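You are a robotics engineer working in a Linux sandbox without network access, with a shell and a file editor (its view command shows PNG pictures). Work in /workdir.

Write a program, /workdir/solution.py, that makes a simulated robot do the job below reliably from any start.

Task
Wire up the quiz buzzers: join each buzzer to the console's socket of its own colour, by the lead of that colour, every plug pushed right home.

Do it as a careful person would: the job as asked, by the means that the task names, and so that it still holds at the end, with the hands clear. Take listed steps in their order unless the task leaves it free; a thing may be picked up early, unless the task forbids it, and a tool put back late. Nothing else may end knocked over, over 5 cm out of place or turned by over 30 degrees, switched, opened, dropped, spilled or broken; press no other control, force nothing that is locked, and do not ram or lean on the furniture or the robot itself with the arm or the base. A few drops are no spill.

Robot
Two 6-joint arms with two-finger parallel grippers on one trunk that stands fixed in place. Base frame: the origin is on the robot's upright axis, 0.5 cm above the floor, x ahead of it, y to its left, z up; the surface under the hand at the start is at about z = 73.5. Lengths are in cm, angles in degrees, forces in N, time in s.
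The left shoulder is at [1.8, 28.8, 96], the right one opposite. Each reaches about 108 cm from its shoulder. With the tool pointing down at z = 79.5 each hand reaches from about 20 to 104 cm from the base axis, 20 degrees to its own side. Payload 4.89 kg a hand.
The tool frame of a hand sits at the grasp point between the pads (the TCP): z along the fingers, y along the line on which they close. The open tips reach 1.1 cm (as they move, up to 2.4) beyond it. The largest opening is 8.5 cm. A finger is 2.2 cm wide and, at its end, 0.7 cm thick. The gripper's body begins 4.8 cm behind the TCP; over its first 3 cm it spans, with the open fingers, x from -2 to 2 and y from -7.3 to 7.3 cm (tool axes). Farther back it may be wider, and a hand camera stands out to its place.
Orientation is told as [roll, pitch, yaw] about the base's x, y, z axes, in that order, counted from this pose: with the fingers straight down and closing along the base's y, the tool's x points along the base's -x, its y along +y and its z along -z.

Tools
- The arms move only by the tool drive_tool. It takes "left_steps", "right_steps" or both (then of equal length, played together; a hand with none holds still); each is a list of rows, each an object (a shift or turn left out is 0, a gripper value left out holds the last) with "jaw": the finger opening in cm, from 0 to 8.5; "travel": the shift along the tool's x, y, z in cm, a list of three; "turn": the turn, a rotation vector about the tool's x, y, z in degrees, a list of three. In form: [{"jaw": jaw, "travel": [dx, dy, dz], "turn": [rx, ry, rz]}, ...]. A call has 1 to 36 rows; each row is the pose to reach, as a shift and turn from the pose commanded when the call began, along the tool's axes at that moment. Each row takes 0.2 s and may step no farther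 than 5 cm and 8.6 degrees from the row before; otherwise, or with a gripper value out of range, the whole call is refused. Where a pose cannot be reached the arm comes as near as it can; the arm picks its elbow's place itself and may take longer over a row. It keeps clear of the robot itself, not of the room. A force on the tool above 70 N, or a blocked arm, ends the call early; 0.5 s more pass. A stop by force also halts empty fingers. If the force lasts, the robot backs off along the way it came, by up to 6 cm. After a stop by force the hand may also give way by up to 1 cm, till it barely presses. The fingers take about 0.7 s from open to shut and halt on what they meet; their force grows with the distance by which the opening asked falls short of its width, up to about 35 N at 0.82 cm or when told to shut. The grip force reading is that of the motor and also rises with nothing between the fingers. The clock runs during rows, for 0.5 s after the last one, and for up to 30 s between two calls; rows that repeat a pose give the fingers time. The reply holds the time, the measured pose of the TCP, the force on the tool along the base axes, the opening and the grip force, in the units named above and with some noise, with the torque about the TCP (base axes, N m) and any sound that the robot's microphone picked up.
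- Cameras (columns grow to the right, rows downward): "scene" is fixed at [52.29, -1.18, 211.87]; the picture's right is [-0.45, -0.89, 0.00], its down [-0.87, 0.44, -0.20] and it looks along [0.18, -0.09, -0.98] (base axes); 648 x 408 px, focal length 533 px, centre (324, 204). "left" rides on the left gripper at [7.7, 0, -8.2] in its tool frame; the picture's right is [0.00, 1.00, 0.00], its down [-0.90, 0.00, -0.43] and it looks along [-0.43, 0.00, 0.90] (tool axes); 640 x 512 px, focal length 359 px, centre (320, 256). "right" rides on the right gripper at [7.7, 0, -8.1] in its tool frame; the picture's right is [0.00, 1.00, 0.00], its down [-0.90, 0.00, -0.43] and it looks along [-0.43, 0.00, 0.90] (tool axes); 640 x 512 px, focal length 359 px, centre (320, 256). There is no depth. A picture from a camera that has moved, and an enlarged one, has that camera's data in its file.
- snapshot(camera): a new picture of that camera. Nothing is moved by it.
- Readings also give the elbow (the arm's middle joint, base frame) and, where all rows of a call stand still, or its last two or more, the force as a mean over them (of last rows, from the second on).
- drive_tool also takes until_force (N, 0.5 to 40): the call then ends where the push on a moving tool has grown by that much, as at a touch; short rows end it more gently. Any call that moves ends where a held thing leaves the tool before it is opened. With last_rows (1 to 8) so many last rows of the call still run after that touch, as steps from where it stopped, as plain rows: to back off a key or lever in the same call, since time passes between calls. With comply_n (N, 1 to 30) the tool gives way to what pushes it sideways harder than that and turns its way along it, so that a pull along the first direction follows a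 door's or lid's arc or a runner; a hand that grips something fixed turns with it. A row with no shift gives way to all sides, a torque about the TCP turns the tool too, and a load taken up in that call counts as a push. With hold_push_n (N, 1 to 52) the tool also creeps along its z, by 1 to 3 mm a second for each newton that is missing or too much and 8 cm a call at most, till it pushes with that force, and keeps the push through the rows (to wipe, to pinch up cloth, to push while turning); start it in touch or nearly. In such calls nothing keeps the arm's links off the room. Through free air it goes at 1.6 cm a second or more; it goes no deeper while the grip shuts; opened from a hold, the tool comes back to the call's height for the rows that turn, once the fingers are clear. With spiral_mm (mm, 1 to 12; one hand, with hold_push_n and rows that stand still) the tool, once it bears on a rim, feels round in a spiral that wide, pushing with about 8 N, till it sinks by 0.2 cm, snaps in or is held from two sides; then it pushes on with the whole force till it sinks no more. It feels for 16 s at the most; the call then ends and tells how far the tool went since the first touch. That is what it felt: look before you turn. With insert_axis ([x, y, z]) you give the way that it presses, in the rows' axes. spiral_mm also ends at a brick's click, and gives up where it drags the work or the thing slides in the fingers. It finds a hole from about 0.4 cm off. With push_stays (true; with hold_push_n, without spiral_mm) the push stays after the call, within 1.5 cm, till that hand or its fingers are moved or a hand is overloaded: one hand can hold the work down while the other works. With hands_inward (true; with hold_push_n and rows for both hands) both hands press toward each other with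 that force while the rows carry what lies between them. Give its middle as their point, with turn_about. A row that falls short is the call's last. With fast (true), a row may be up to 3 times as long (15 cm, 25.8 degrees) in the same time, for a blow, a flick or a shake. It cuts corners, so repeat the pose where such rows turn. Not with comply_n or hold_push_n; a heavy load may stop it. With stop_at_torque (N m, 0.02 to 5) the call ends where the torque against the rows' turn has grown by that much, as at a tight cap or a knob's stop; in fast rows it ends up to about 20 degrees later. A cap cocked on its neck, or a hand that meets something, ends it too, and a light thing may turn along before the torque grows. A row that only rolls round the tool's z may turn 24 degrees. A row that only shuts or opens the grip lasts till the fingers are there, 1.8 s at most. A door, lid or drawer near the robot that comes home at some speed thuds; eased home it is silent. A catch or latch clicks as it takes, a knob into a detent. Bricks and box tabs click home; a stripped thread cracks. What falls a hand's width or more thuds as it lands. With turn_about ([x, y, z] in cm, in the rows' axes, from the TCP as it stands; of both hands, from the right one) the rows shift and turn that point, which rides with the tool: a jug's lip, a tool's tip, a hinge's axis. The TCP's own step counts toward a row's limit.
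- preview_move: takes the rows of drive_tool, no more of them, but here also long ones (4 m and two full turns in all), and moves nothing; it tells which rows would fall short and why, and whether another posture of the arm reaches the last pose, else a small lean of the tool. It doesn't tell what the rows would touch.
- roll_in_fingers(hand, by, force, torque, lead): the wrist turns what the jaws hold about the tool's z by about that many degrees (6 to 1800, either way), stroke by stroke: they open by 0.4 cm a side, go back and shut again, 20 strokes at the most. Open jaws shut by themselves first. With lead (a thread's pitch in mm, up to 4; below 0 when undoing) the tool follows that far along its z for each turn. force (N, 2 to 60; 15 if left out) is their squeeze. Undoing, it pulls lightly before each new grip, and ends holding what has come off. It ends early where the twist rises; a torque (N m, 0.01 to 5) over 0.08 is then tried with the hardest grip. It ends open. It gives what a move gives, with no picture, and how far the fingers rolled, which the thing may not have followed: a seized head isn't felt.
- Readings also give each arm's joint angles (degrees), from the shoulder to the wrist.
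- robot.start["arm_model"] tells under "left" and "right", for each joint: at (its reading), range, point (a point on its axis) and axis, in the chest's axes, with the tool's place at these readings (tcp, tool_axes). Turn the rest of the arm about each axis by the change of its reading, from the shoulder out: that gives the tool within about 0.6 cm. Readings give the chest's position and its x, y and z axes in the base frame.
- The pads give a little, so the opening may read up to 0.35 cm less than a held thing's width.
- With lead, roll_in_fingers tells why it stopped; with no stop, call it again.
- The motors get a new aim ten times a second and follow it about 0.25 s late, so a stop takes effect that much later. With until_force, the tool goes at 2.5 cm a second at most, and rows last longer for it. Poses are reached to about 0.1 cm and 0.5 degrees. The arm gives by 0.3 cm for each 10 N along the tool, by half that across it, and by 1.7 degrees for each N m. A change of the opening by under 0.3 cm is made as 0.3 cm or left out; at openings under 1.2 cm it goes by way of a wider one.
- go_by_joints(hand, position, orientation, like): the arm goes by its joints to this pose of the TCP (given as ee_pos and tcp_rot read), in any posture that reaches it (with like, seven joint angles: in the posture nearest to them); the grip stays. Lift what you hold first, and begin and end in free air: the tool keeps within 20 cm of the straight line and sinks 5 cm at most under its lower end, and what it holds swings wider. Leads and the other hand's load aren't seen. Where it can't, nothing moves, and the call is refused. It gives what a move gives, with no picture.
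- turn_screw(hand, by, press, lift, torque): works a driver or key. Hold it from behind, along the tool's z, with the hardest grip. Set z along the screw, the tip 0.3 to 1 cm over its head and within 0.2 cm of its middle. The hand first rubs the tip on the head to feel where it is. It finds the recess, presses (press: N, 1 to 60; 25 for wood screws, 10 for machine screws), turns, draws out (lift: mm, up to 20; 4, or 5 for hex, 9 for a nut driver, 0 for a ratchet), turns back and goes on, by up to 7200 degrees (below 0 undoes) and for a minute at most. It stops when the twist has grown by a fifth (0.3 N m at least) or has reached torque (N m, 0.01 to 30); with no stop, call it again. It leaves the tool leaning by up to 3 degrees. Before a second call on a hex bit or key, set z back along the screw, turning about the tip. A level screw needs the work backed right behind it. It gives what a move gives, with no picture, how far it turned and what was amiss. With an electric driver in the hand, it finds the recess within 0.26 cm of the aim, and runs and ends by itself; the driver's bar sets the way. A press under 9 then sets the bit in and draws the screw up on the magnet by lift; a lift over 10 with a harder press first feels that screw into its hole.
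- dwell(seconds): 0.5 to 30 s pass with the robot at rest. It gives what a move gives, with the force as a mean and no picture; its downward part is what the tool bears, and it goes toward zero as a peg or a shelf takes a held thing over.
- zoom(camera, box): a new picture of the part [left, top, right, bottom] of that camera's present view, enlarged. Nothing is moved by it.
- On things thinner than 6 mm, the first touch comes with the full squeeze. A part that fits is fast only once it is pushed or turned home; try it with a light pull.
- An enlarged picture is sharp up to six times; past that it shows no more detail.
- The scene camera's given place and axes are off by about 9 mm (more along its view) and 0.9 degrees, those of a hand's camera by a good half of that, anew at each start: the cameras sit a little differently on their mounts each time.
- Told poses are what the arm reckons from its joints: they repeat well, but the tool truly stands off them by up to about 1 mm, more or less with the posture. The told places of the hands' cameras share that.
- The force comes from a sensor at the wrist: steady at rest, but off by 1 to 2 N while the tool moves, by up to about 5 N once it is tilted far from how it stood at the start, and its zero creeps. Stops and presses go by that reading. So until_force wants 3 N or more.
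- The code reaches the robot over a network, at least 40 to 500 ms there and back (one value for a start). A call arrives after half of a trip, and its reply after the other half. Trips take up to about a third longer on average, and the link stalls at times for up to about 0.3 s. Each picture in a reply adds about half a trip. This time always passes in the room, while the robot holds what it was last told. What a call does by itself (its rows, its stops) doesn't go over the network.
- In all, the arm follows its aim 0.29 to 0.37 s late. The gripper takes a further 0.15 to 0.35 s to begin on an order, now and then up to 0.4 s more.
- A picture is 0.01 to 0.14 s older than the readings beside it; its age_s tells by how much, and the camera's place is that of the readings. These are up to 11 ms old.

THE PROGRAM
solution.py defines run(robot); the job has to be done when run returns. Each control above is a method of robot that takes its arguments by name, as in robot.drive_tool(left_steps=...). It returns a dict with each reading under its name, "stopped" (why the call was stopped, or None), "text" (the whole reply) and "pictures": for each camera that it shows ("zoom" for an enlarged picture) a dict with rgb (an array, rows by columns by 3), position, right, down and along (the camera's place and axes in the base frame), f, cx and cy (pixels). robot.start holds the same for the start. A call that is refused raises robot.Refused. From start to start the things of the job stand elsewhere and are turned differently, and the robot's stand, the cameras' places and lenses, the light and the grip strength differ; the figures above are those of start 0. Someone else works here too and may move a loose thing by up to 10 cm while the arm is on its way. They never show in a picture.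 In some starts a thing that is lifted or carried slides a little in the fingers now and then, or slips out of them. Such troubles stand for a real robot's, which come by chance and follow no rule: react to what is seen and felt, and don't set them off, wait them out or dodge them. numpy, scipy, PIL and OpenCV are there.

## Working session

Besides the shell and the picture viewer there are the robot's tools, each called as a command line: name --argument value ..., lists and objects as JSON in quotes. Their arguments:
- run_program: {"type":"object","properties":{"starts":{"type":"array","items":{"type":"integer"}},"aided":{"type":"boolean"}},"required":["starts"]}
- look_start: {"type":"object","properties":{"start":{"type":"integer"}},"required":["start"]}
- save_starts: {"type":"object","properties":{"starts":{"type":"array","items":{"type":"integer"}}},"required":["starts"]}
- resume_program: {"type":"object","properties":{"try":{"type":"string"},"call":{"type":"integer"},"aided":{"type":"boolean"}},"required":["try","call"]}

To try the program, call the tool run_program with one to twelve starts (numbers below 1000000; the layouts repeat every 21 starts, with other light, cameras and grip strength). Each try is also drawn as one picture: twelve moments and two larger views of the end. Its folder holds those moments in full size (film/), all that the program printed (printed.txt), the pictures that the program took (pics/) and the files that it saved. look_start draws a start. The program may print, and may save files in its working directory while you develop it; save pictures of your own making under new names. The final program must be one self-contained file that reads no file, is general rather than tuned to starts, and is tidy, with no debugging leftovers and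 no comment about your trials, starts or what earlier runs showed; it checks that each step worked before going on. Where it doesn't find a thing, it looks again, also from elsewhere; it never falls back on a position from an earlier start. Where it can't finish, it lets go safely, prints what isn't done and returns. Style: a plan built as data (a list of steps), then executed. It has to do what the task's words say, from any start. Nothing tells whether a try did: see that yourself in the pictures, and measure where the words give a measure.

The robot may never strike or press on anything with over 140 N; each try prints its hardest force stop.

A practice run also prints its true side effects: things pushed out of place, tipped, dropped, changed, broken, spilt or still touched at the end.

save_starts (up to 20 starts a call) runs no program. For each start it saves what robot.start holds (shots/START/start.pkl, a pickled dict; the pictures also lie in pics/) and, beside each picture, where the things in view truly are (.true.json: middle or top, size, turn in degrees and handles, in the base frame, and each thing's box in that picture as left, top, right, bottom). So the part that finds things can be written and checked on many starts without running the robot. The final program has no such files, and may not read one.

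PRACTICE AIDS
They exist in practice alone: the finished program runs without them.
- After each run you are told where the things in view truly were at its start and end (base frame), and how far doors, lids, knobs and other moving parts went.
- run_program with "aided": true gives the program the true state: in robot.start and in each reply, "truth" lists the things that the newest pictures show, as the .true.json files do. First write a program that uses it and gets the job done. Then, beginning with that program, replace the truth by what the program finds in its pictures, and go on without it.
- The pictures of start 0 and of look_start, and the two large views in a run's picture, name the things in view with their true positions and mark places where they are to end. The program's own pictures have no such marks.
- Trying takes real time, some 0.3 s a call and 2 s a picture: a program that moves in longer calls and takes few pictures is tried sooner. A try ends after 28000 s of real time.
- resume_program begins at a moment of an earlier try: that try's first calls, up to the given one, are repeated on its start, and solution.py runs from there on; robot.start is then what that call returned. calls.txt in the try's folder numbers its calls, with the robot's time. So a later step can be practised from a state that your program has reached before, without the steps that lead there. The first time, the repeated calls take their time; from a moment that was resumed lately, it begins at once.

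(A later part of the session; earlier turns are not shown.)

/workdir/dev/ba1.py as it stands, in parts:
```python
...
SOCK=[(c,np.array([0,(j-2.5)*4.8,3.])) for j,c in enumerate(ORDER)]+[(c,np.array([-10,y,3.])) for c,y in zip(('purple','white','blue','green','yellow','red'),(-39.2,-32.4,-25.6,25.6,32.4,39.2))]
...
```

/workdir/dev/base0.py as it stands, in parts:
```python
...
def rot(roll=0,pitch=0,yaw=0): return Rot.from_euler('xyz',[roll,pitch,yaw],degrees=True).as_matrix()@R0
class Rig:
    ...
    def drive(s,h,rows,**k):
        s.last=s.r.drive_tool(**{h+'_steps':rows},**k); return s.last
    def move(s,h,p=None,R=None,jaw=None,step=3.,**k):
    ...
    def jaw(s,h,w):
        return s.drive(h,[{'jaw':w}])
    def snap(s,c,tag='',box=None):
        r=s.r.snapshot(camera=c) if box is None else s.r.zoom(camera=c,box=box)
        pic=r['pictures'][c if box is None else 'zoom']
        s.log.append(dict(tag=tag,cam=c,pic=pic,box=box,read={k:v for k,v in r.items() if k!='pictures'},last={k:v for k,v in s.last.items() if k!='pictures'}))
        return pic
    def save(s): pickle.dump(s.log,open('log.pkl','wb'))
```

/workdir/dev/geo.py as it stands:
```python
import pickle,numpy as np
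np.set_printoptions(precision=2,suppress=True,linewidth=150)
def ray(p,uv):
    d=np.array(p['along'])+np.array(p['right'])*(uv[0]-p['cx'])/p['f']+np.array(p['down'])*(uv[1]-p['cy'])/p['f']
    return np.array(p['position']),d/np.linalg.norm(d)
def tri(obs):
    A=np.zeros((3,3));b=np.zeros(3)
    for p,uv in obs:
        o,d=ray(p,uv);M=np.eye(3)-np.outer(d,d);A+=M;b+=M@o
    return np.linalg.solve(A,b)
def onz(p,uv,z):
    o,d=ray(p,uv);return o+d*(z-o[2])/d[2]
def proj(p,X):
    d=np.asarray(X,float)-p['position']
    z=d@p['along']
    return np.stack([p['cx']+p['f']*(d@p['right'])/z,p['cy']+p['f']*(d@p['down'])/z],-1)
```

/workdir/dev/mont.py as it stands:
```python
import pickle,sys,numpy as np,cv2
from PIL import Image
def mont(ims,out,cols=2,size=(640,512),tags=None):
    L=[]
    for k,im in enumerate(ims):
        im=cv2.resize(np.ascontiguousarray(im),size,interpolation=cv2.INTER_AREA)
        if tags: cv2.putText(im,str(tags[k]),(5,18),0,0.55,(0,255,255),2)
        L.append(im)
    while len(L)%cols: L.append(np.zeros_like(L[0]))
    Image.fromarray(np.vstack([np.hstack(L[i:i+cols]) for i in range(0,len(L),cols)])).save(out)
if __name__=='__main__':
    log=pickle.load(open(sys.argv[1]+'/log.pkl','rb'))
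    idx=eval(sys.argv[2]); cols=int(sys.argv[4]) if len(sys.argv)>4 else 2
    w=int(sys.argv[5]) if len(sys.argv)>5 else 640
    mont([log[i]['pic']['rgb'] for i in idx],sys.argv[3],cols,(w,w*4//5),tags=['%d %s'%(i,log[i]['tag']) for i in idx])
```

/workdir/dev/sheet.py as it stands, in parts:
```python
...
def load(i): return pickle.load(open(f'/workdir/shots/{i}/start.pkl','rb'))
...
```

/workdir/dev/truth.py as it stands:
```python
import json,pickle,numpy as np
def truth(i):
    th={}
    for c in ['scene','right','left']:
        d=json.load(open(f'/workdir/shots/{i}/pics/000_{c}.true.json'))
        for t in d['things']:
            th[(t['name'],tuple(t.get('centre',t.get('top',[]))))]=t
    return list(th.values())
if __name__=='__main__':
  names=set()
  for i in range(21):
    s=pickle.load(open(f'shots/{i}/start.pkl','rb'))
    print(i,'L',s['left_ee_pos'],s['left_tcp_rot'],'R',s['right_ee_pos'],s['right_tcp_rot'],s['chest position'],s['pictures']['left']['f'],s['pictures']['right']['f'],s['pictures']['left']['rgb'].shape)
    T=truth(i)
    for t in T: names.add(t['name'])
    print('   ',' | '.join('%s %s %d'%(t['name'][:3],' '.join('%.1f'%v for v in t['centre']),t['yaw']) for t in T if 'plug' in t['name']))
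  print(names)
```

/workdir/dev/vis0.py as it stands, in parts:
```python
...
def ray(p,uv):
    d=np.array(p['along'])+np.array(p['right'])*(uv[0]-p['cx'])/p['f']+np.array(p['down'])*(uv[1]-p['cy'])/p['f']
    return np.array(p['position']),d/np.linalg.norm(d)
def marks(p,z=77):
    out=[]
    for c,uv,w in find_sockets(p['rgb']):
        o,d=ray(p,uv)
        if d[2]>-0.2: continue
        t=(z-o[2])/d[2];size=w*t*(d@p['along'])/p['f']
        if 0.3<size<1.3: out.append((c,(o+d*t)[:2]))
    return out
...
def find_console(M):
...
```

View /workdir/out/a.png

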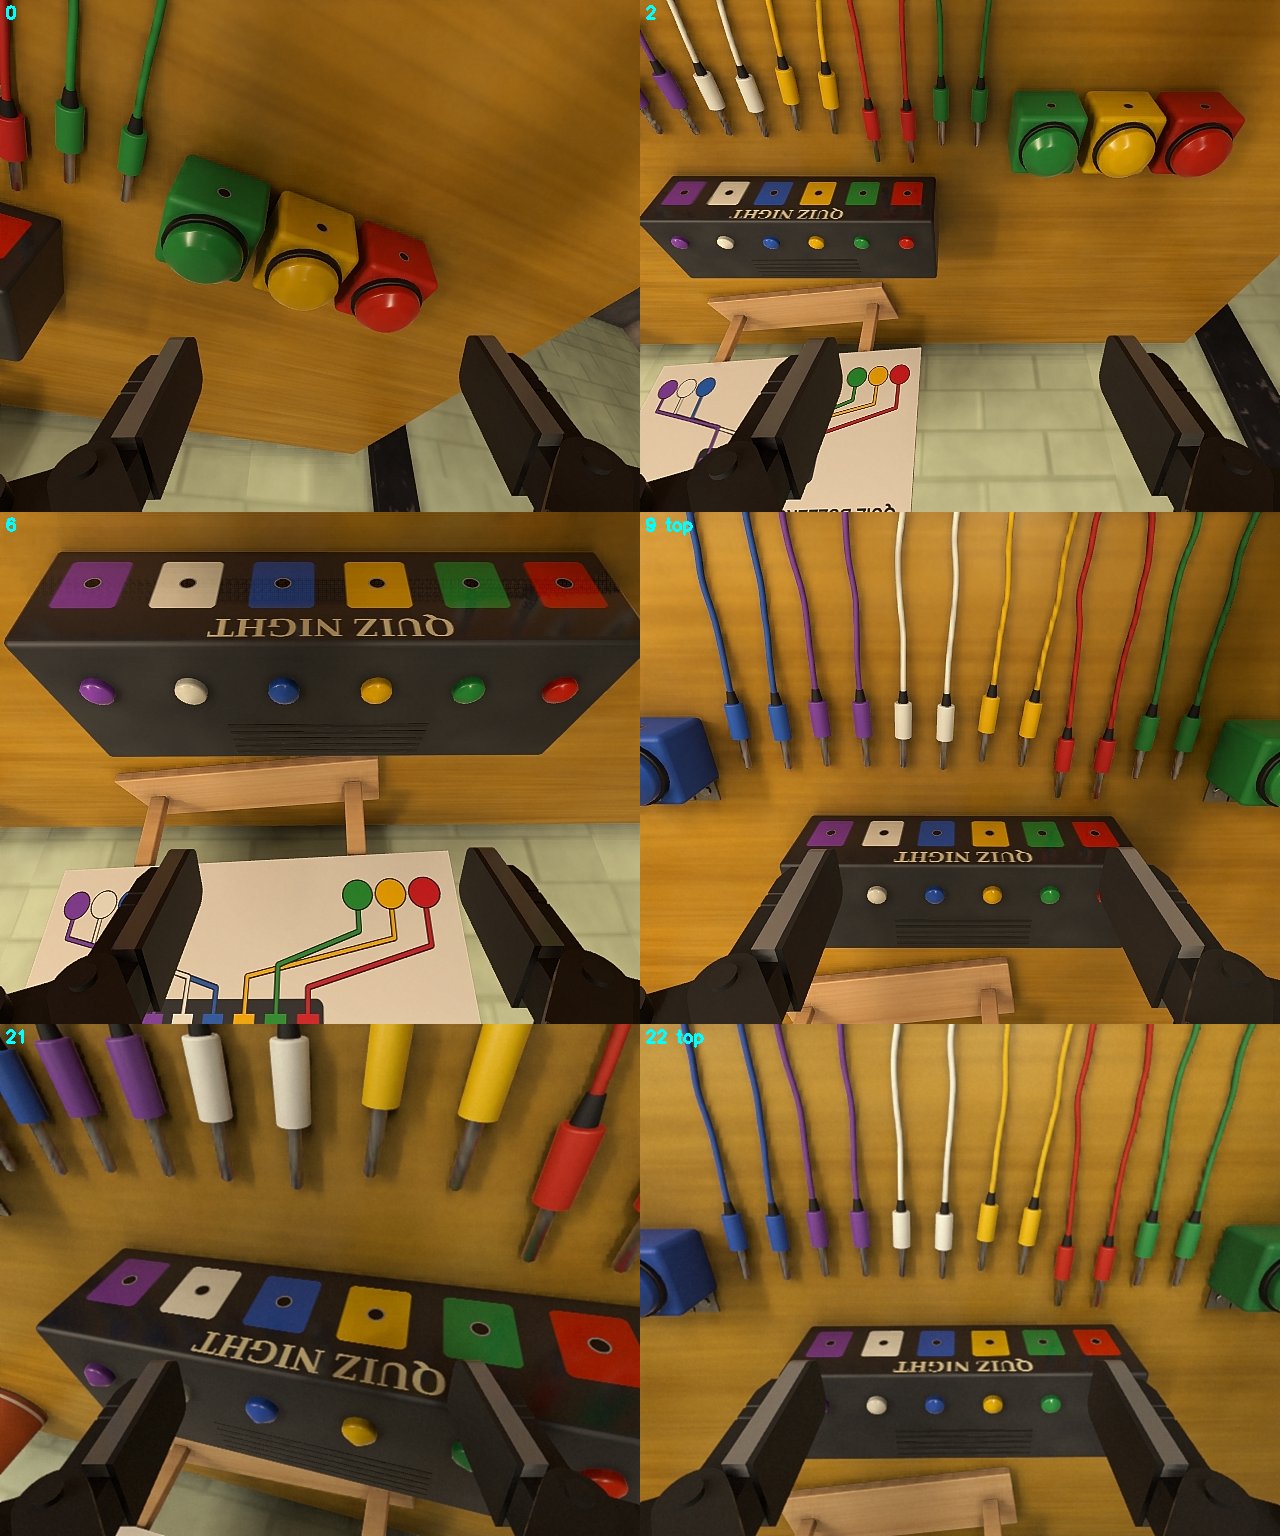

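```bash
cd /workdir; cat > dev/e3.py <<'E'
import os
def run(robot):
    g=Rig(robot);h='left';t0=time.time()
    print(os.getcwd(),os.path.exists('/workdir/dev/geo.py'))
    O=np.array([88.746,-15.498,73.455]);yaw0=-12.218;W=Rot.from_euler('z',yaw0,degrees=True).as_matrix()
    w=lambda *p:O+W@np.array(p,float)
    def show(tag,r):
        print(tag,'t=%.0f/%.0f'%(r['time_s'],time.time()-t0),(W.T@(r[h+'_ee_pos']-O)).round(2),r[h+'_tcp_rot'],'F',(W.T@r[h+'_force']).round(1),'w',r[h+'_gripper_width'],r[h+'_grip_force'],r['stopped'],[l for l in r['text'].split('\n') if not l.startswith(('left','right','chest','time'))])
    def top():
        g.move(h,w(-10,18,20),rot(0,0,yaw0),jaw=8.5);g.snap(h,'top');return g.log[-1]['read']['truth']
    for c,tx,ty,pick in (('yellow',0,2.4,min),('yellow',-10,32.4,max),('green',0,7.2,min),('green',-10,25.6,max)):
        T=top();T=T['things'] if isinstance(T,dict) else T
        P=[t for t in T if t['name']==c+' jack plug' and t['centre'][2]<75.5]
        print([((W.T@(t['centre']-O)).round(1),t.get('yaw'),t.get('tilt')) for t in T if t['name']==c+' jack plug'])
        t=pick(P,key=lambda t:t['centre'][1]);a=t['yaw']+90;d=np.array([np.cos(np.radians(a)),np.sin(np.radians(a)),0])
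        p=np.array(t['centre'])-1.0*d;p[2]=O[2]+2.45+0.15
        g.move(h,p+[0,0,8],rot(0,0,a),jaw=2.6);g.snap(h,'over');g.snap(h,'overz',[240,150,400,278])
        show('down',g.move(h,p,rot(0,0,a),step=1))
        show('shut',g.jaw(h,0));g.snap(h,'held');g.snap(h,'heldz',[220,220,420,380])
        p1=p+[0,0,2.5]-W[:,0]*1
        show('lift',g.move(h,p1,rot(0,0,a),step=1))
        z=2.6+2.5
        if tx<0: show('via',g.move(h,w(tx-7,18,z),rot(0,0,yaw0),step=1.5))
        show('front',g.move(h,w(tx-5.5,ty,z),rot(0,0,yaw0),step=1.5))
        show('front',g.move(h,w(tx-5.0,ty,z),rot(0,0,yaw0),step=1.5));g.snap(h,'front');g.snap(h,'frontz',[220,220,420,380])
        for k in range(12):
            r=g.drive(h,[{'travel':[-0.17,0,0]},{'travel':[-0.34,0,0]}]);show('in',r)
            if (W.T@r[h+'_force'])[0]<-30: break
        g.snap(h,'in')
        show('open',g.jaw(h,2.8))
        g.drive(h,[{'travel':[0,0,-2*i]} for i in (1,2,3)]);g.snap(h,'done')
    top();g.snap('scene','s',[150,100,400,300])
    g.save()
E
cat dev/base0.py dev/vis0.py dev/e3.py > solution.py
```

```text
(no output)
```

run_program --starts '[0]' --aided true

```text
start 0: the program ran to its end; ended at 141 s after 117 calls; force stops 0; side effects: none; picture: runs/007_start0/film.png
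truly, at the start (base frame, cm): red lead middle [69.7, -0.8, 73.8]; red jack plug middle [82.1, -0.7, 74.2], turned -98.0 degrees; red jack plug middle [81.6, -4.3, 74.2], turned -98.0 degrees; yellow lead middle [69.8, -7.4, 73.8]; yellow jack plug middle [82.1, -8.9, 74.2], turned -105.0 degrees; yellow jack plug middle [81.1, -12.3, 74.2], turned -105.0 degrees; green lead middle [73.3, 6.3, 73.8]; green jack plug middle [85.7, 5.5, 74.2], turned -102.0 degrees; green jack plug middle [85.0, 2.0, 74.2], turned -102.0 degrees; blue lead middle [74.7, -30.0, 73.9]; blue jack plug middle [86.8, -33.1, 74.2], turned -120.0 degrees; blue jack plug middle [85.0, -36.2, 74.2], turned -120.0 degrees; white lead middle [70.3, -15.0, 73.8]; white jack plug middle [82.7, -16.1, 74.2], turned -103.0 degrees; white jack plug middle [81.8, -19.6, 74.2], turned -103.0 degrees; purple lead middle [64.7, -27.1, 73.8]
truly, at the end (base frame, cm): red lead middle [73.0, 6.6, 73.8]; red jack plug middle [82.5, -1.2, 74.2], turned -134.0 degrees; red jack plug middle [79.9, -3.6, 74.2], turned -140.0 degrees; yellow lead middle [71.7, 11.1, 74.4]; yellow jack plug middle [84.4, 18.7, 76.6], turned -102.0 degrees; yellow jack plug middle [76.5, -5.6, 74.2], turned -154.0 degrees; green lead middle [71.7, 1.6, 74.3]; green jack plug middle [80.7, 13.0, 74.2], turned -53.0 degrees; green jack plug middle [84.4, -5.8, 74.3], turned -110.0 degrees; blue lead middle [74.7, -30.0, 73.9]; blue jack plug middle [86.8, -33.1, 74.2], turned -120.0 degrees; blue jack plug middle [85.0, -36.2, 74.2], turned -120.0 degrees; white lead middle [70.3, -15.0, 73.8]; white jack plug middle [82.7, -16.1, 74.2], turned -103.0 degrees; white jack plug middle [81.8, -19.6, 74.2], turned -103.0 degrees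; purple lead middle [64.7, -27.1, 73.8]
 1.43 35.0 None []
front t=90/140 [-5.82  7.7   5.11] [-0.1, -0.4, -13.3] F [0.  0.3 0.1] w 1.43 34.5 None []
in t=92/144 [-5.65  7.75  5.11] [-0.2, -0.7, -13.3] F [0.1 0.5 0.2] w 1.43 34.5 None []
in t=93/146 [-5.65  7.74  5.11] [-0.2, -0.7, -13.3] F [-0.1  0.5  0.1] w 1.43 34.6 None []
in t=94/149 [-5.47  7.81  5.09] [-0.3, -1.0, -13.3] F [-0.5  0.1  0. ] w 1.43 35.0 None []
in t=96/150 [-5.48  7.8   5.08] [-0.3, -1.0, -13.3] F [-0.5  0.1 -0.1] w 1.43 35.4 None []
in t=97/153 [-5.29  7.86  5.09] [-0.4, -1.3, -13.3] F [-0.4  0.  -0.2] w 1.43 35.1 None []
in t=98/154 [-5.3   7.85  5.09] [-0.4, -1.3, -13.3] F [-0.3  0.  -0.5] w 1.43 35.2 None []
in t=100/156 [-5.14  7.95  5.06] [-0.5, -1.6, -13.3] F [-0.2 -0.   0.2] w 1.43 34.4 None []
in t=101/157 [-5.14  7.95  5.06] [-0.5, -1.6, -13.3] F [ 0.  -0.2  0.1] w 1.43 34.6 None []
in t=102/160 [-4.98  7.96  5.03] [-0.6, -1.9, -13.3] F [-0.1 -0.4  0. ] w 1.43 35.1 None []
in t=103/161 [-5.    7.99  5.03] [-0.6, -1.9, -13.3] F [-0.1 -0.4 -0.1] w 1.43 35.3 None []
in t=105/164 [-4.84  8.07  5.11] [-0.6, -2.3, -13.3] F [ 0.2 -0.3  0.2] w 1.43 34.4 None []
in t=106/165 [-4.83  8.07  5.08] [-0.6, -2.3, -13.3] F [-0.   0.1 -0.2] w 1.43 35.2 None []
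open t=108/169 [-4.83  8.07  5.08] [-0.6, -2.3, -13.3] F [-0.3  0.1  0. ] w 2.75 0.1 None []
[(array([-5.3, 19.4,  0.7]), -91.0, 89), (array([-4.3,  7.7,  0.8]), -114.0, 81)]
down t=118/180 [-6.22 18.8   3.41] [1.5, -0.8, -1.3] F [-0.2 -8.3 11.2] w 2.51 0.1 None []
shut t=119/182 [-6.25 19.07  3.06] [0.9, -0.5, -0.8] F [-0.9 -4.6  8. ] w 1.4 34.3 None []
lift t=121/189 [-7.24 19.45  4.67] [-0.8, 0.4, -1.1] F [-0.6  0.2  0. ] w 1.4 34.6 None []
via t=124/195 [-16.97  18.03   5.06] [0.0, -0.1, -12.2] F [ 1.2  0.4 -0.3] w 1.4 34.9 None []
front t=126/202 [-15.51  25.61   5.17] [-0.1, -0.1, -12.2] F [-0.5 -0.1 -0.1] w 1.4 34.8 None []
front t=127/204 [-15.04  25.58   5.03] [0.0, 0.0, -12.2] F [0.7 0.2 0.1] w 1.4 35.3 None []
in t=129/209 [-14.68  25.49   5.03] [0.0, -0.1, -12.2] F [-0.4  0.1 -0.5] w 1.4 35.4 None []
in t=130/211 [-14.48  25.56   5.08] [0.0, 0.2, -12.2] F [-6.4  0.1  1.2] w 1.4 35.0 None []
in t=132/212 [-14.47  25.55   5.11] [0.0, 0.5, -12.2] F [-13.9   0.7   3.3] w 1.4 34.8 None []
in t=133/215 [-14.39  25.51   5.05] [0.1, 1.2, -12.1] F [-27.1   2.1   6.2] w 1.4 34.6 None []
in t=134/217 [-14.34  25.52   4.89] [0.0, 1.7, -12.1] F [-30.2   1.    3.4] w 1.4 34.9 None []
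open t=137/222 [-14.26  25.54   4.83] [0.0, 1.7, -12.1] F [ 0.4 -0.5  0.9] w 2.75 0.0 None []
```

```bash
cd /workdir; head -50 runs/007_start0/printed.txt | cut -c1-220; python3 dev/mont.py runs/007_start0 "[1,4,6,8,9,12,15,17,18,21,27,36]" out/a.png 3 480
```

```text
/workdir/runs/007_start0 True
[(array([-7.9,  5. ,  0.7]), -105.0, 90), (array([-8.1,  1.5,  0.7]), -105.0, 90)]
down t=9/9 [-9.14  1.64  2.66] [0.1, 0.1, -15.1] F [ 0.6 -0.6  0. ] w 2.57 0.0 None []
shut t=11/10 [-9.14  1.64  2.67] [0.1, 0.1, -15.1] F [ 0.8 -0.5  0.3] w 1.43 34.7 None []
lift t=13/15 [-10.15   1.52   5.06] [0.1, 0.0, -15.1] F [ 0.9 -0.2 -0.5] w 1.43 35.2 None []
front t=15/18 [-7.97  2.04  5.14] [-0.1, -0.6, -13.7] F [ 0.1 -0.1 -0.2] w 1.43 34.7 None []
front t=16/20 [-7.92  2.11  5.09] [-0.1, -0.6, -13.7] F [-0.3 -0.2 -0.2] w 1.43 34.8 None []
in t=18/24 [-7.68  2.15  5.06] [-0.2, -1.0, -13.7] F [ 0.1  0.4 -0.2] w 1.43 35.0 None []
in t=19/25 [-7.68  2.14  5.06] [-0.2, -1.0, -13.7] F [ 0.   0.3 -0.2] w 1.43 34.7 None []
in t=20/27 [-7.6   2.23  5.06] [-0.2, -1.2, -13.7] F [-0.9 -0.3  0.1] w 1.43 35.1 None []
in t=22/28 [-7.6   2.23  5.06] [-0.2, -1.2, -13.7] F [-0.7 -0.4  0.1] w 1.43 34.5 None []
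in t=23/30 [-7.41  2.32  5.09] [-0.8, -1.6, -13.6] F [ 0.  -0.2 -0.8] w 1.43 34.8 None []
in t=24/32 [-7.4   2.33  5.06] [-0.8, -1.5, -13.6] F [ 0.1 -0.3 -1.1] w 1.43 35.0 None []
in t=26/34 [-7.21  2.39  5.05] [-0.9, -1.6, -13.6] F [-0.9 -0.8  0.2] w 1.4 35.0 None []
in t=27/35 [-7.21  2.38  5.05] [-0.9, -1.6, -13.6] F [-0.8 -0.8  0.1] w 1.4 34.8 None []
in t=28/37 [-7.12  2.47  5.03] [-0.9, -1.7, -13.6] F [-0.3  0.  -0.1] w 1.4 34.9 None []
in t=29/38 [-7.09  2.46  5.03] [-0.9, -1.8, -13.6] F [-0.3  0.1 -0.5] w 1.4 34.6 None []
in t=30/41 [-6.91  2.53  5.03] [-1.0, -2.2, -13.6] F [-0.1 -0.  -0.3] w 1.4 34.7 None []
in t=32/42 [-6.92  2.53  5.01] [-1.0, -2.2, -13.6] F [ 0.1 -0.1 -0.2] w 1.4 34.9 None []
open t=34/44 [-6.91  2.53  5.01] [-1.0, -2.2, -13.6] F [-0.1 -0.1 -0.2] w 2.81 0.0 None []
[(array([-7.1,  5.2,  0.7]), -108.0, 90), (array([-6. ,  2.7,  0.7]), -98.0, 90)]
down t=43/53 [-8.06  5.3   3.08] [-0.6, -0.2, -17.9] F [-2.9  1.   7.9] w 2.65 0.1 None []
shut t=45/56 [-8.04  5.32  2.81] [-0.1, -0.3, -17.9] F [-0.6  1.9  4.2] w 1.4 35.0 None []
lift t=47/60 [-9.09  5.24  4.89] [-0.1, 0.2, -17.9] F [-0.3 -0.2 -0.8] w 1.4 34.9 None []
via t=50/68 [-17.    18.08   5.09] [-0.1, -0.1, -12.5] F [ 0.2 -0.3 -0.2] w 1.4 35.3 None []
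front t=53/76 [-15.54  32.34   5.09] [-0.2, 0.0, -12.0] F [ 0.3  0.9 -0.3] w 1.4 34.6 None []
front t=54/79 [-14.97  32.42   5.11] [0.1, -0.1, -12.3] F [-0.5 -0.1 -1.2] w 1.4 34.7 None []
in t=56/84 [-14.65  32.47   5.09] [0.1, -0.1, -12.4] F [-0.5 -0.4 -0.4] w 1.4 34.4 None []
in t=58/86 [-14.34  32.38   5.11] [0.2, -0.1, -12.4] F [-0.1 -0.  -0.5] w 1.4 34.5 None []
in t=59/88 [-14.2   32.42   5.16] [0.2, 0.1, -12.3] F [-6.4  0.3  2.1] w 1.4 34.7 None []
in t=60/91 [-13.61  32.45   5.2 ] [0.1, -0.3, -12.4] F [-1.4 -0.5  1.7] w 1.4 34.3 None []
in t=62/93 [-13.36  32.41   5.17] [0.1, -0.2, -12.4] F [-3.8 -0.9  2.2] w 1.4 34.3 None []
in t=63/96 [-13.2   32.43   5.19] [0.2, 0.1, -12.4] F [-7.7  0.2  2.7] w 1.4 34.9 None []
in t=64/99 [-12.93  32.42   5.17] [0.2, 0.4, -12.3] F [-10.6   1.3   3.8] w 1.4 34.3 None []
in t=65/102 [-12.66  32.41   5.14] [0.2, 0.6, -12.4] F [-12.3   0.7   2.7] w 1.4 34.8 None []
in t=67/105 [-12.47  32.44   5.14] [0.2, 0.9, -12.4] F [-16.9   0.3   5.5] w 1.4 34.5 None []
in t=68/109 [-12.33  32.44   5.17] [0.2, 1.3, -12.3] F [-24.3   0.8   7.2] w 1.4 34.8 None []
in t=70/111 [-12.25  32.41   5.17] [0.2, 1.6, -12.3] F [-31.5   0.1   8.9] w 1.4 34.5 None []
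open t=73/115 [-12.25  32.41   5.17] [0.2, 1.7, -12.3] F [ 0.1 -0.3  0.9] w 2.81 0.1 None []
[(array([-6.7, 19.5,  0.7]), -126.0, 90), (array([-7.6, 16.1,  0.7]), -122.0, 90)]
down t=83/123 [-8.56 16.5   2.66] [0.1, 0.0, -32.1] F [-0.   0.1  0.3] w 2.65 0.1 None []
shut t=84/125 [-8.56 16.51  2.67] [0.1, 0.0, -32.1] F [0.1 0.4 0.3] w 1.43 35.3 None []
lift t=86/131 [-9.56 16.46  5.05] [0.1, 0.0, -32.1] F [0.5 0.1 0.3] w 1.43 35.2 None []
front t=89/137 [-5.9   7.69  5.11] [0.0, -0.2, -13.3] F [-0.1  0.7 -0.5] w 1.43 35.0 None []
front t=90/140 [-5.82  7.7   5.11] [-0.1, -0.4, -13.3] F [0.  0.3 0.1] w 1.43 34.5 None []
in t=92/144 [-5.65  7.75  5.11] [-0.2, -0.7, -13.3] F [0.1 0.5 0.2] w 1.43 34.5 None []
in t=93/146 [-5.65  7.74  5.11] [-0.2, -0.7, -13.3] F [-0.1  0.5  0.1] w 1.43 34.6 None []
in t=94/149 [-5.47  7.81  5.09] [-0.3, -1.0, -13.3] F [-0.5  0.1  0. ] w 1.43 35.0 None []
in t=96/150 [-5.48  7.8   5.08] [-0.3, -1.0, -13.3] F [-0.5  0.1 -0.1] w 1.43 35.4 None []
in t=97/153 [-5.29  7.86  5.09] [-0.4, -1.3, -13.3] F [-0.4  0.  -0.2] w 1.43 35.1 None []
```

View /workdir/out/a.png

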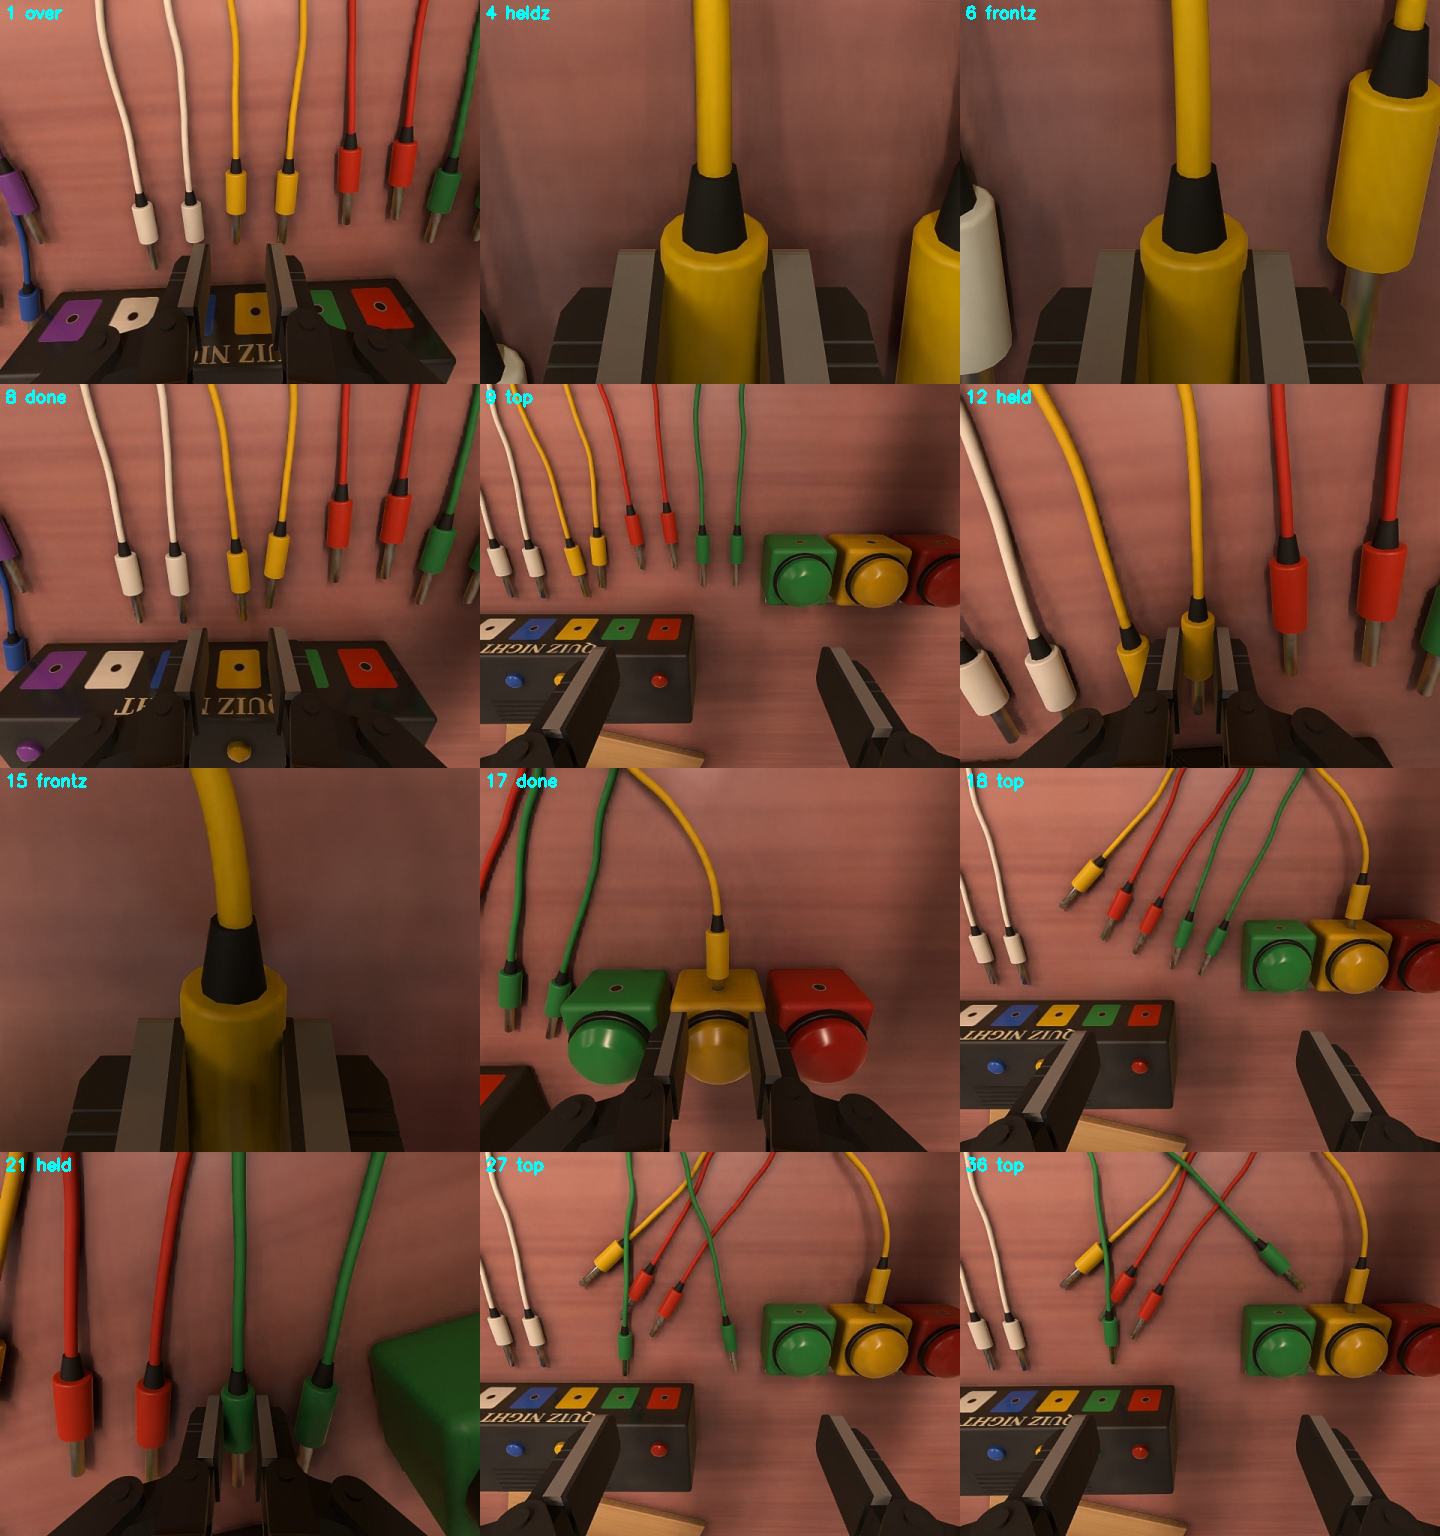

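```bash
cd /workdir/dev; cat > m1.py <<'E'
from geo import *
import cv2
from PIL import Image
from scipy.spatial.transform import Rotation as Rot
O=np.array([88.746,-15.498,73.455]);W=Rot.from_euler('z',-12.218,degrees=True).as_matrix()
def cal(p,x=np.array([-0.066,-0.655,0.37,0.01,0.149,0.1])):
    C=np.stack([p[k] for k in('right','down','along')],1);q=dict(p)
    q['position']=W.T@(p['position']+C@x[:3]-O);C=W.T@C@Rot.from_rotvec(x[3:],degrees=True).as_matrix()
    q['right'],q['down'],q['along']=C.T;q['cx']-=.5;q['cy']-=.5
    return q
L=[cal(l['pic']) for l in pickle.load(open('../runs/007_start0/log.pkl','rb'))]
K=[cal(l['pic']) for l in pickle.load(open('../runs/006_start0/log.pkl','rb'))]
if __name__=='__main__':
  def box(p,lo,hi,im,s=2):
    import itertools
    V=np.array(list(itertools.product(*zip(lo,hi))))
    for a,b in itertools.combinations(V,2):
        if (a!=b).sum()==1: cv2.line(im,*[tuple(((proj(p,x)+.5)*s).astype(int).tolist()) for x in (a,b)],(0,255,255),1)
  ims=[]
  for p in (K[1],K[5]):
    im=cv2.resize(p['rgb'],None,fx=2,fy=2,interpolation=cv2.INTER_CUBIC)
    box(p,(0,-15,0),(10,15,7),im);box(p,(-10,22.6,0),(-4,28.6,5),im);box(p,(-7,32.4,5),(-7.001,32.401,7.5),im)
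    ims.append(im[150:700,200:1100] if not ims else im[0:550,300:1200])
  a=np.vstack(ims)
  b=np.vstack([L[2]['rgb'],np.hstack([cv2.resize(L[k]['rgb'][218:512,240:400],None,fx=2,fy=2,interpolation=cv2.INTER_CUBIC) for k in (14,16)])])
  Image.fromarray(np.hstack([a,b])).save('../out/a.png')
E
python3 m1.py
```

```text
(no output)
```

View /workdir/out/a.png

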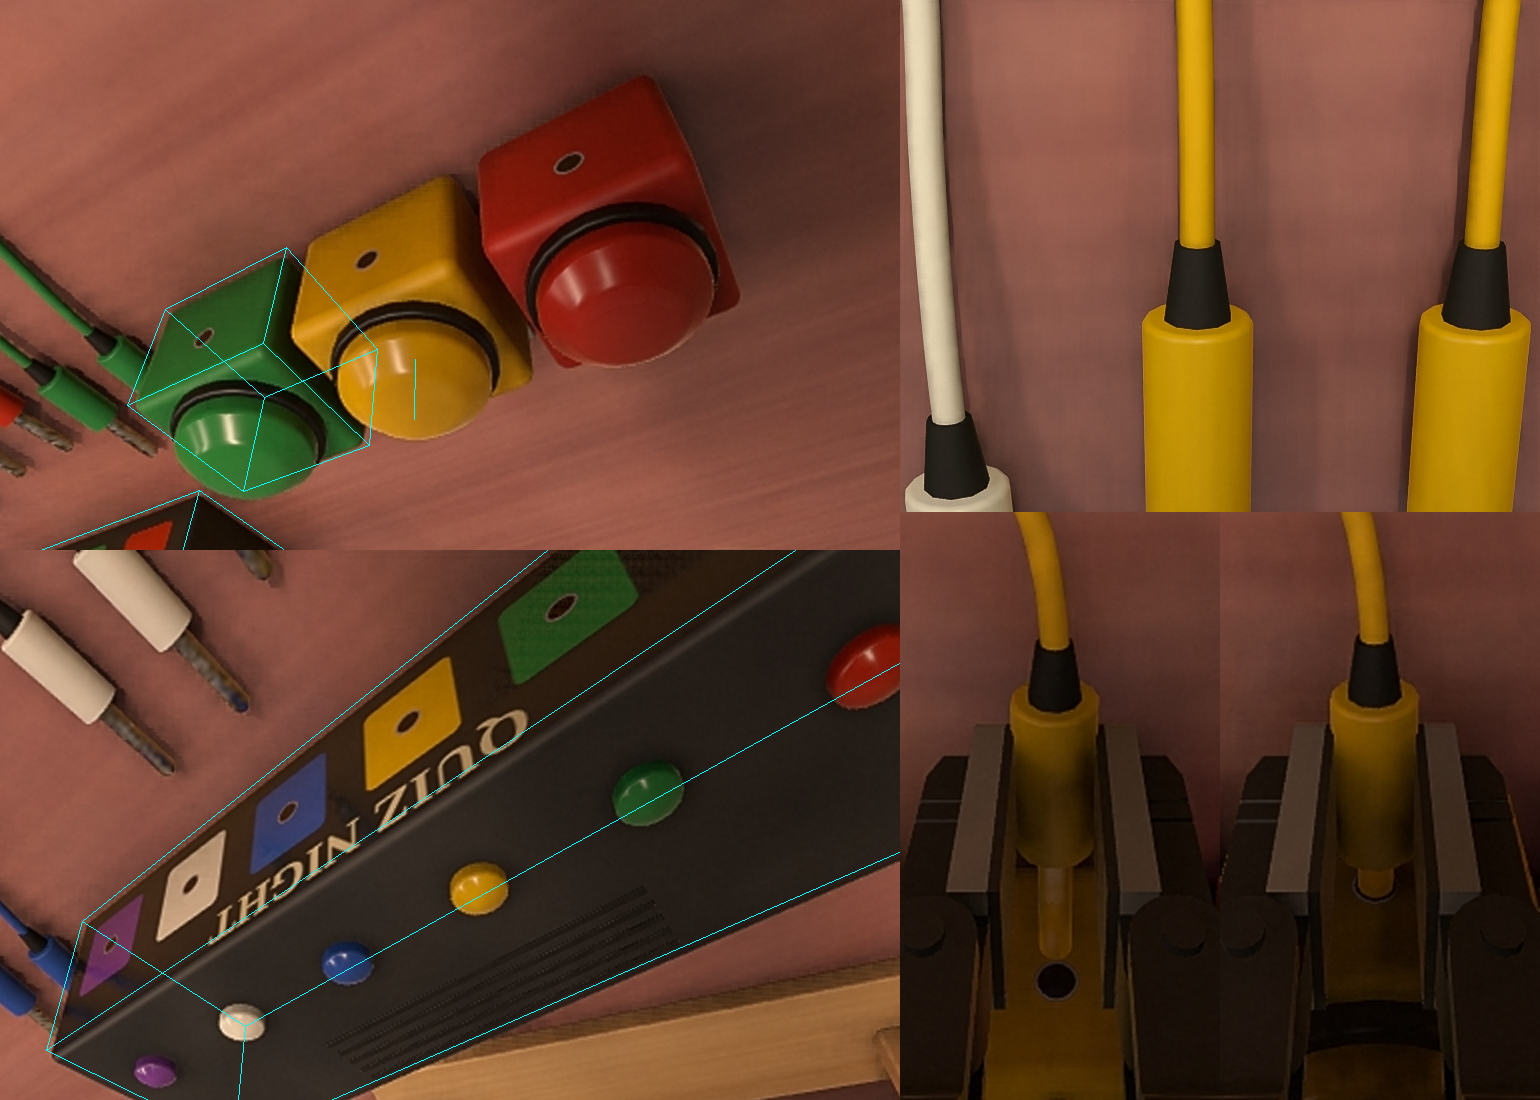

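```bash
cd /workdir/dev; cat > m2.py <<'E'
from m1 import *
ims=[]
for p,c,a in ((L[1],(-8.1,1.5),-2.8),(L[2],(-8.1,1.5),-2.8),(K[5],(-8.1,1.5),-2.8),(K[8],(-8.1,1.5),-2.8),(L[3],(-8.1,1.5),-2.8)):
    a=np.radians(a);d=np.array([np.cos(a),np.sin(a),0]);n=np.array([-d[1],d[0],0])
    s,t=np.meshgrid(np.arange(-5,5,.008),np.arange(-1,1,.008))
    uv=proj(p,np.r_[c,.745]+s[...,None]*d+t[...,None]*n).astype(np.float32)
    im=cv2.remap(p['rgb'],uv[...,0],uv[...,1],cv2.INTER_CUBIC)
    for k in range(0,100): cv2.line(im,(int(k*12.5),0),(int(k*12.5),250 if k%10==5 else 12),(0,255,255),1)
    for k in range(0,20): cv2.line(im,(0,int(k*12.5)),(20 if k%5==0 else 10,int(k*12.5)),(0,255,255),1)
    cv2.putText(im,str(p['position'].round(1)),(10,240),0,.6,(255,255,255),1)
    ims.append(im)
Image.fromarray(np.vstack(ims)).save('../out/a.png')
print(tri([(K[5],((300+47)/2,(1052-550)/2))]+[(K[5],((300+47)/2,(1052-550)/2+.001))]) if 0 else '')
o,d=ray(K[5],((300+600)/2,(735-550)/2));print('console top',o-d*o[0]/d[0])
E
python3 m2.py
cat > reach.py <<'E'
from geo import *
from vis0 import *
from base0 import rot
from truth import truth
from scipy.spatial.transform import Rotation as Rot
from ba1 import SOCK
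def D(h,p,R):
    s=1 if h=='left' else -1
    z=R[:,2];w=p-24.2*z-np.array([6,42*s,96]);r=np.sqrt(w[0]**2+w[1]**2-13.4**2)
    an=np.arctan2(w[1],w[0])+s*np.arctan2(13.4,r);a=np.array([np.cos(an),np.sin(an),0]);b=np.array([-a[1],a[0],0])
    e=np.cross(z,b);e/=np.linalg.norm(e)
    return np.hypot(r-10*e@a,w[2]-10*e[2])
def layout(i):
    S=pickle.load(open(f'../shots/{i}/start.pkl','rb'))['pictures'];T=truth(i)
    tz=[t for t in T if 'plug' in t['name']][0]['foot_top_z'][0]
    M=marks(S['left'],tz+3.2)+marks(S['right'],tz+3.2);sc,mid,u=find_console(M);y=np.arctan2(-u[0],u[1])
    for tol in (8,3,1.5):
        W=Rot.from_euler('z',y).as_matrix()[:2,:2]
        A,B=zip(*[(q[:2],p) for c,p in M for n,q in SOCK if n==c and np.linalg.norm(mid+W@q[:2]-p)<tol]);A=np.array(A)@[1,1j];B=np.array(B)@[1,1j]
        y=np.angle(((B-B.mean())*np.conj(A-A.mean())).sum());m=B.mean()-A.mean()*np.exp(1j*y);mid=np.array([m.real,m.imag])
    return np.r_[mid,tz],np.degrees(y),T
if __name__=='__main__':
  for i in range(21):
    O,y,T=layout(i);W=Rot.from_euler('z',y,degrees=True).as_matrix()
    print(i,O.round(0),round(y),' '.join('%s(%.1f,%.1f,%d)'%(t['name'][0],*(W.T@(t['centre']-O))[:2],t['yaw']+90-y) for t in T if 'plug' in t['name'] and t['name'][0] in 'gb'))
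    if i in (0,1,4,9,11,12,18):
      for h in ('left','right'):
        R=rot(0,-20,y)
        print('    ',h[0],' '.join('%s%d'%(c[0],D(h,O+W@(q+[-1.5,0,0])-2*R[:,2],R)) for c,q in SOCK),'| plugs',' '.join('%s%d'%(t['name'][0],D(h,t['centre']-W[:,0]-2*R[:,2],rot(0,-20,t['yaw']+90))) for t in T if 'plug' in t['name']))
E
python3 reach.py
```

```text
console top [0.   7.04 8.81]
0 [ 89. -16.  74.] -13 g(-8.0,19.8,1) g(-7.9,16.2,1) b(1.9,-17.6,-16) b(0.8,-21.0,-16)
     l p86 w84 b81 y79 g78 r76 p95 w90 b86 g63 y62 r62 | plugs r67 r68 y71 y72 g67 g68 b90 b91 w76 w78
     r p61 w63 b66 y69 g72 r75 p43 w44 b46 g78 y83 r89 | plugs r68 r65 y64 y62 g75 g72 b62 b60 w61 w59
1 [87. 29. 73.] 13 g(-13.7,20.7,-7) g(-14.1,17.2,-7) b(-5.7,-16.7,-12) b(-6.5,-20.2,-12)
     l p68 w65 b63 y61 g59 r57 p79 w73 b68 g44 y44 r45 | plugs r48 r49 y52 y53 g42 g42 b65 b67 w55 w57
     r p82 w84 b86 y89 g92 r94 p64 w66 b68 g96 y101 r106 | plugs r88 r86 y85 y83 g91 g88 b76 b74 w81 w79
2 [89. 17. 75.] 5 g(-1.9,20.8,16) g(-0.6,17.4,16) b(-8.2,-16.0,1) b(-8.1,-19.5,1)
3 [ 90. -11.  75.] -9 g(-6.8,20.3,-3) g(-7.1,16.7,-3) b(2.4,-19.2,-24) b(1.1,-22.5,-25)
4 [ 84. -30.  74.] -15 g(-6.5,20.1,-1) g(-6.6,16.6,-1) b(5.1,-19.6,-1) b(5.0,-23.3,-1)
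     l p93 w90 b87 y85 g83 r81 p104 w99 b94 g66 y64 r63 | plugs r73 r75 y77 y79 g72 g73 b102 b104 w81 w82
     r p54 w56 b58 y60 g62 r65 p41 w40 b41 g67 y72 r77 | plugs r59 r57 y56 y54 g66 g63 b58 b57 w52 w50
5 [89. -3. 75.] 0 g(3.9,26.4,12) g(4.6,22.9,12) b(-0.9,-17.2,-13) b(-1.9,-20.5,-17)
6 [ 88. -25.  75.] -13 g(-7.6,20.2,0) g(-7.5,16.6,0) b(-7.0,-15.7,-2) b(-7.2,-19.3,-2)
7 [ 87. -16.  73.] -12 g(-8.1,19.6,-1) g(-8.2,16.0,-1) b(-8.8,-15.5,-1) b(-8.9,-19.0,-1)
8 [ 89. -19.  74.] -6 g(-6.8,20.4,-1) g(-6.8,16.7,-1) b(3.3,-21.6,0) b(3.4,-25.3,0)
9 [ 90. -22.  73.] -13 g(-11.6,20.8,-11) g(-12.3,17.3,-11) b(-8.5,-15.6,5) b(-8.2,-19.2,5)
     l p91 w89 b87 y84 g82 r81 p101 w97 b92 g67 y65 r65 | plugs r74 r75 y78 y79 g67 g67 b87 b90 w81 w82
     r p61 w63 b65 y67 g70 r73 p46 w46 b47 g74 y80 r85 | plugs r68 r66 y66 y63 g71 g68 b52 b51 w62 w60
10 [ 88. -15.  75.] -6 g(-10.0,20.5,2) g(-9.9,16.9,2) b(-10.9,-15.7,-6) b(-11.3,-19.2,-6)
11 [ 76. -47.  73.] -39 g(-3.1,19.7,39) g(-0.9,16.9,39) b(-9.9,-16.3,-4) b(-10.2,-19.9,-4)
     l p96 w94 b93 y92 g91 r90 p100 w96 b92 g79 y80 r81 | plugs r81 r82 y84 y85 g89 g92 b89 b90 w86 w87
     r p43 w46 b49 y52 g56 r59 p25 w26 b28 g64 y70 r77 | plugs r53 r50 y49 y46 g61 g60 b33 b31 w44 w41
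12 [93. 18. 74.] 5 g(-9.1,18.7,9) g(-8.6,16.0,12) b(-14.3,-16.5,2) b(-14.1,-20.0,2)
     l p75 w73 b71 y69 g67 r66 p85 w80 b75 g53 y53 r53 | plugs r55 r57 y59 y61 g56 g57 b66 b69 w64 w65
     r p80 w82 b85 y87 g90 r93 p62 w63 b65 g95 y100 r105 | plugs r84 r82 y81 y79 g90 g88 b65 b64 w79 w77
13 [ 88. -20.  74.] -11 g(-7.7,20.3,1) g(-7.7,16.8,1) b(5.8,-20.3,-35) b(3.8,-23.2,-35)
14 [87.  7. 74.] 5 g(-4.7,19.5,5) g(-4.4,16.0,5) b(-7.3,-15.8,0) b(-7.4,-19.4,0)
15 [ 89. -13.  74.] -3 g(-8.9,20.1,-2) g(-9.2,16.6,-2) b(-9.1,-16.4,2) b(-9.0,-20.0,2)
16 [ 90. -18.  74.] -5 g(-7.6,20.3,0) g(-7.6,16.7,0) b(2.4,-19.4,-35) b(0.2,-22.3,-35)
17 [91. 13. 74.] 2 g(-5.9,20.1,2) g(-5.7,16.5,2) b(-9.9,-16.2,2) b(-9.7,-19.8,2)
18 [ 89. -29.  75.] -15 g(-8.6,20.5,-10) g(-9.2,16.9,-10) b(-7.7,-16.0,0) b(-7.7,-19.5,0)
     l p95 w93 b90 y88 g86 r84 p106 w101 b96 g70 y68 r67 | plugs r76 r78 y81 y83 g73 g73 b92 b94 w82 w84
     r p59 w60 b62 y64 g67 r69 p45 w45 b46 g71 y76 r81 | plugs r64 r62 y60 y58 g69 g66 b50 b49 w55 w53
19 [ 89. -11.  73.] -7 g(-9.3,20.0,-3) g(-9.5,16.3,-3) b(-10.8,-16.9,0) b(-10.7,-20.5,0)
20 [89. -2. 74.] 1 g(-8.9,19.6,2) g(-8.7,16.1,2) b(-7.7,-16.4,2) b(-7.5,-20.0,2)
```

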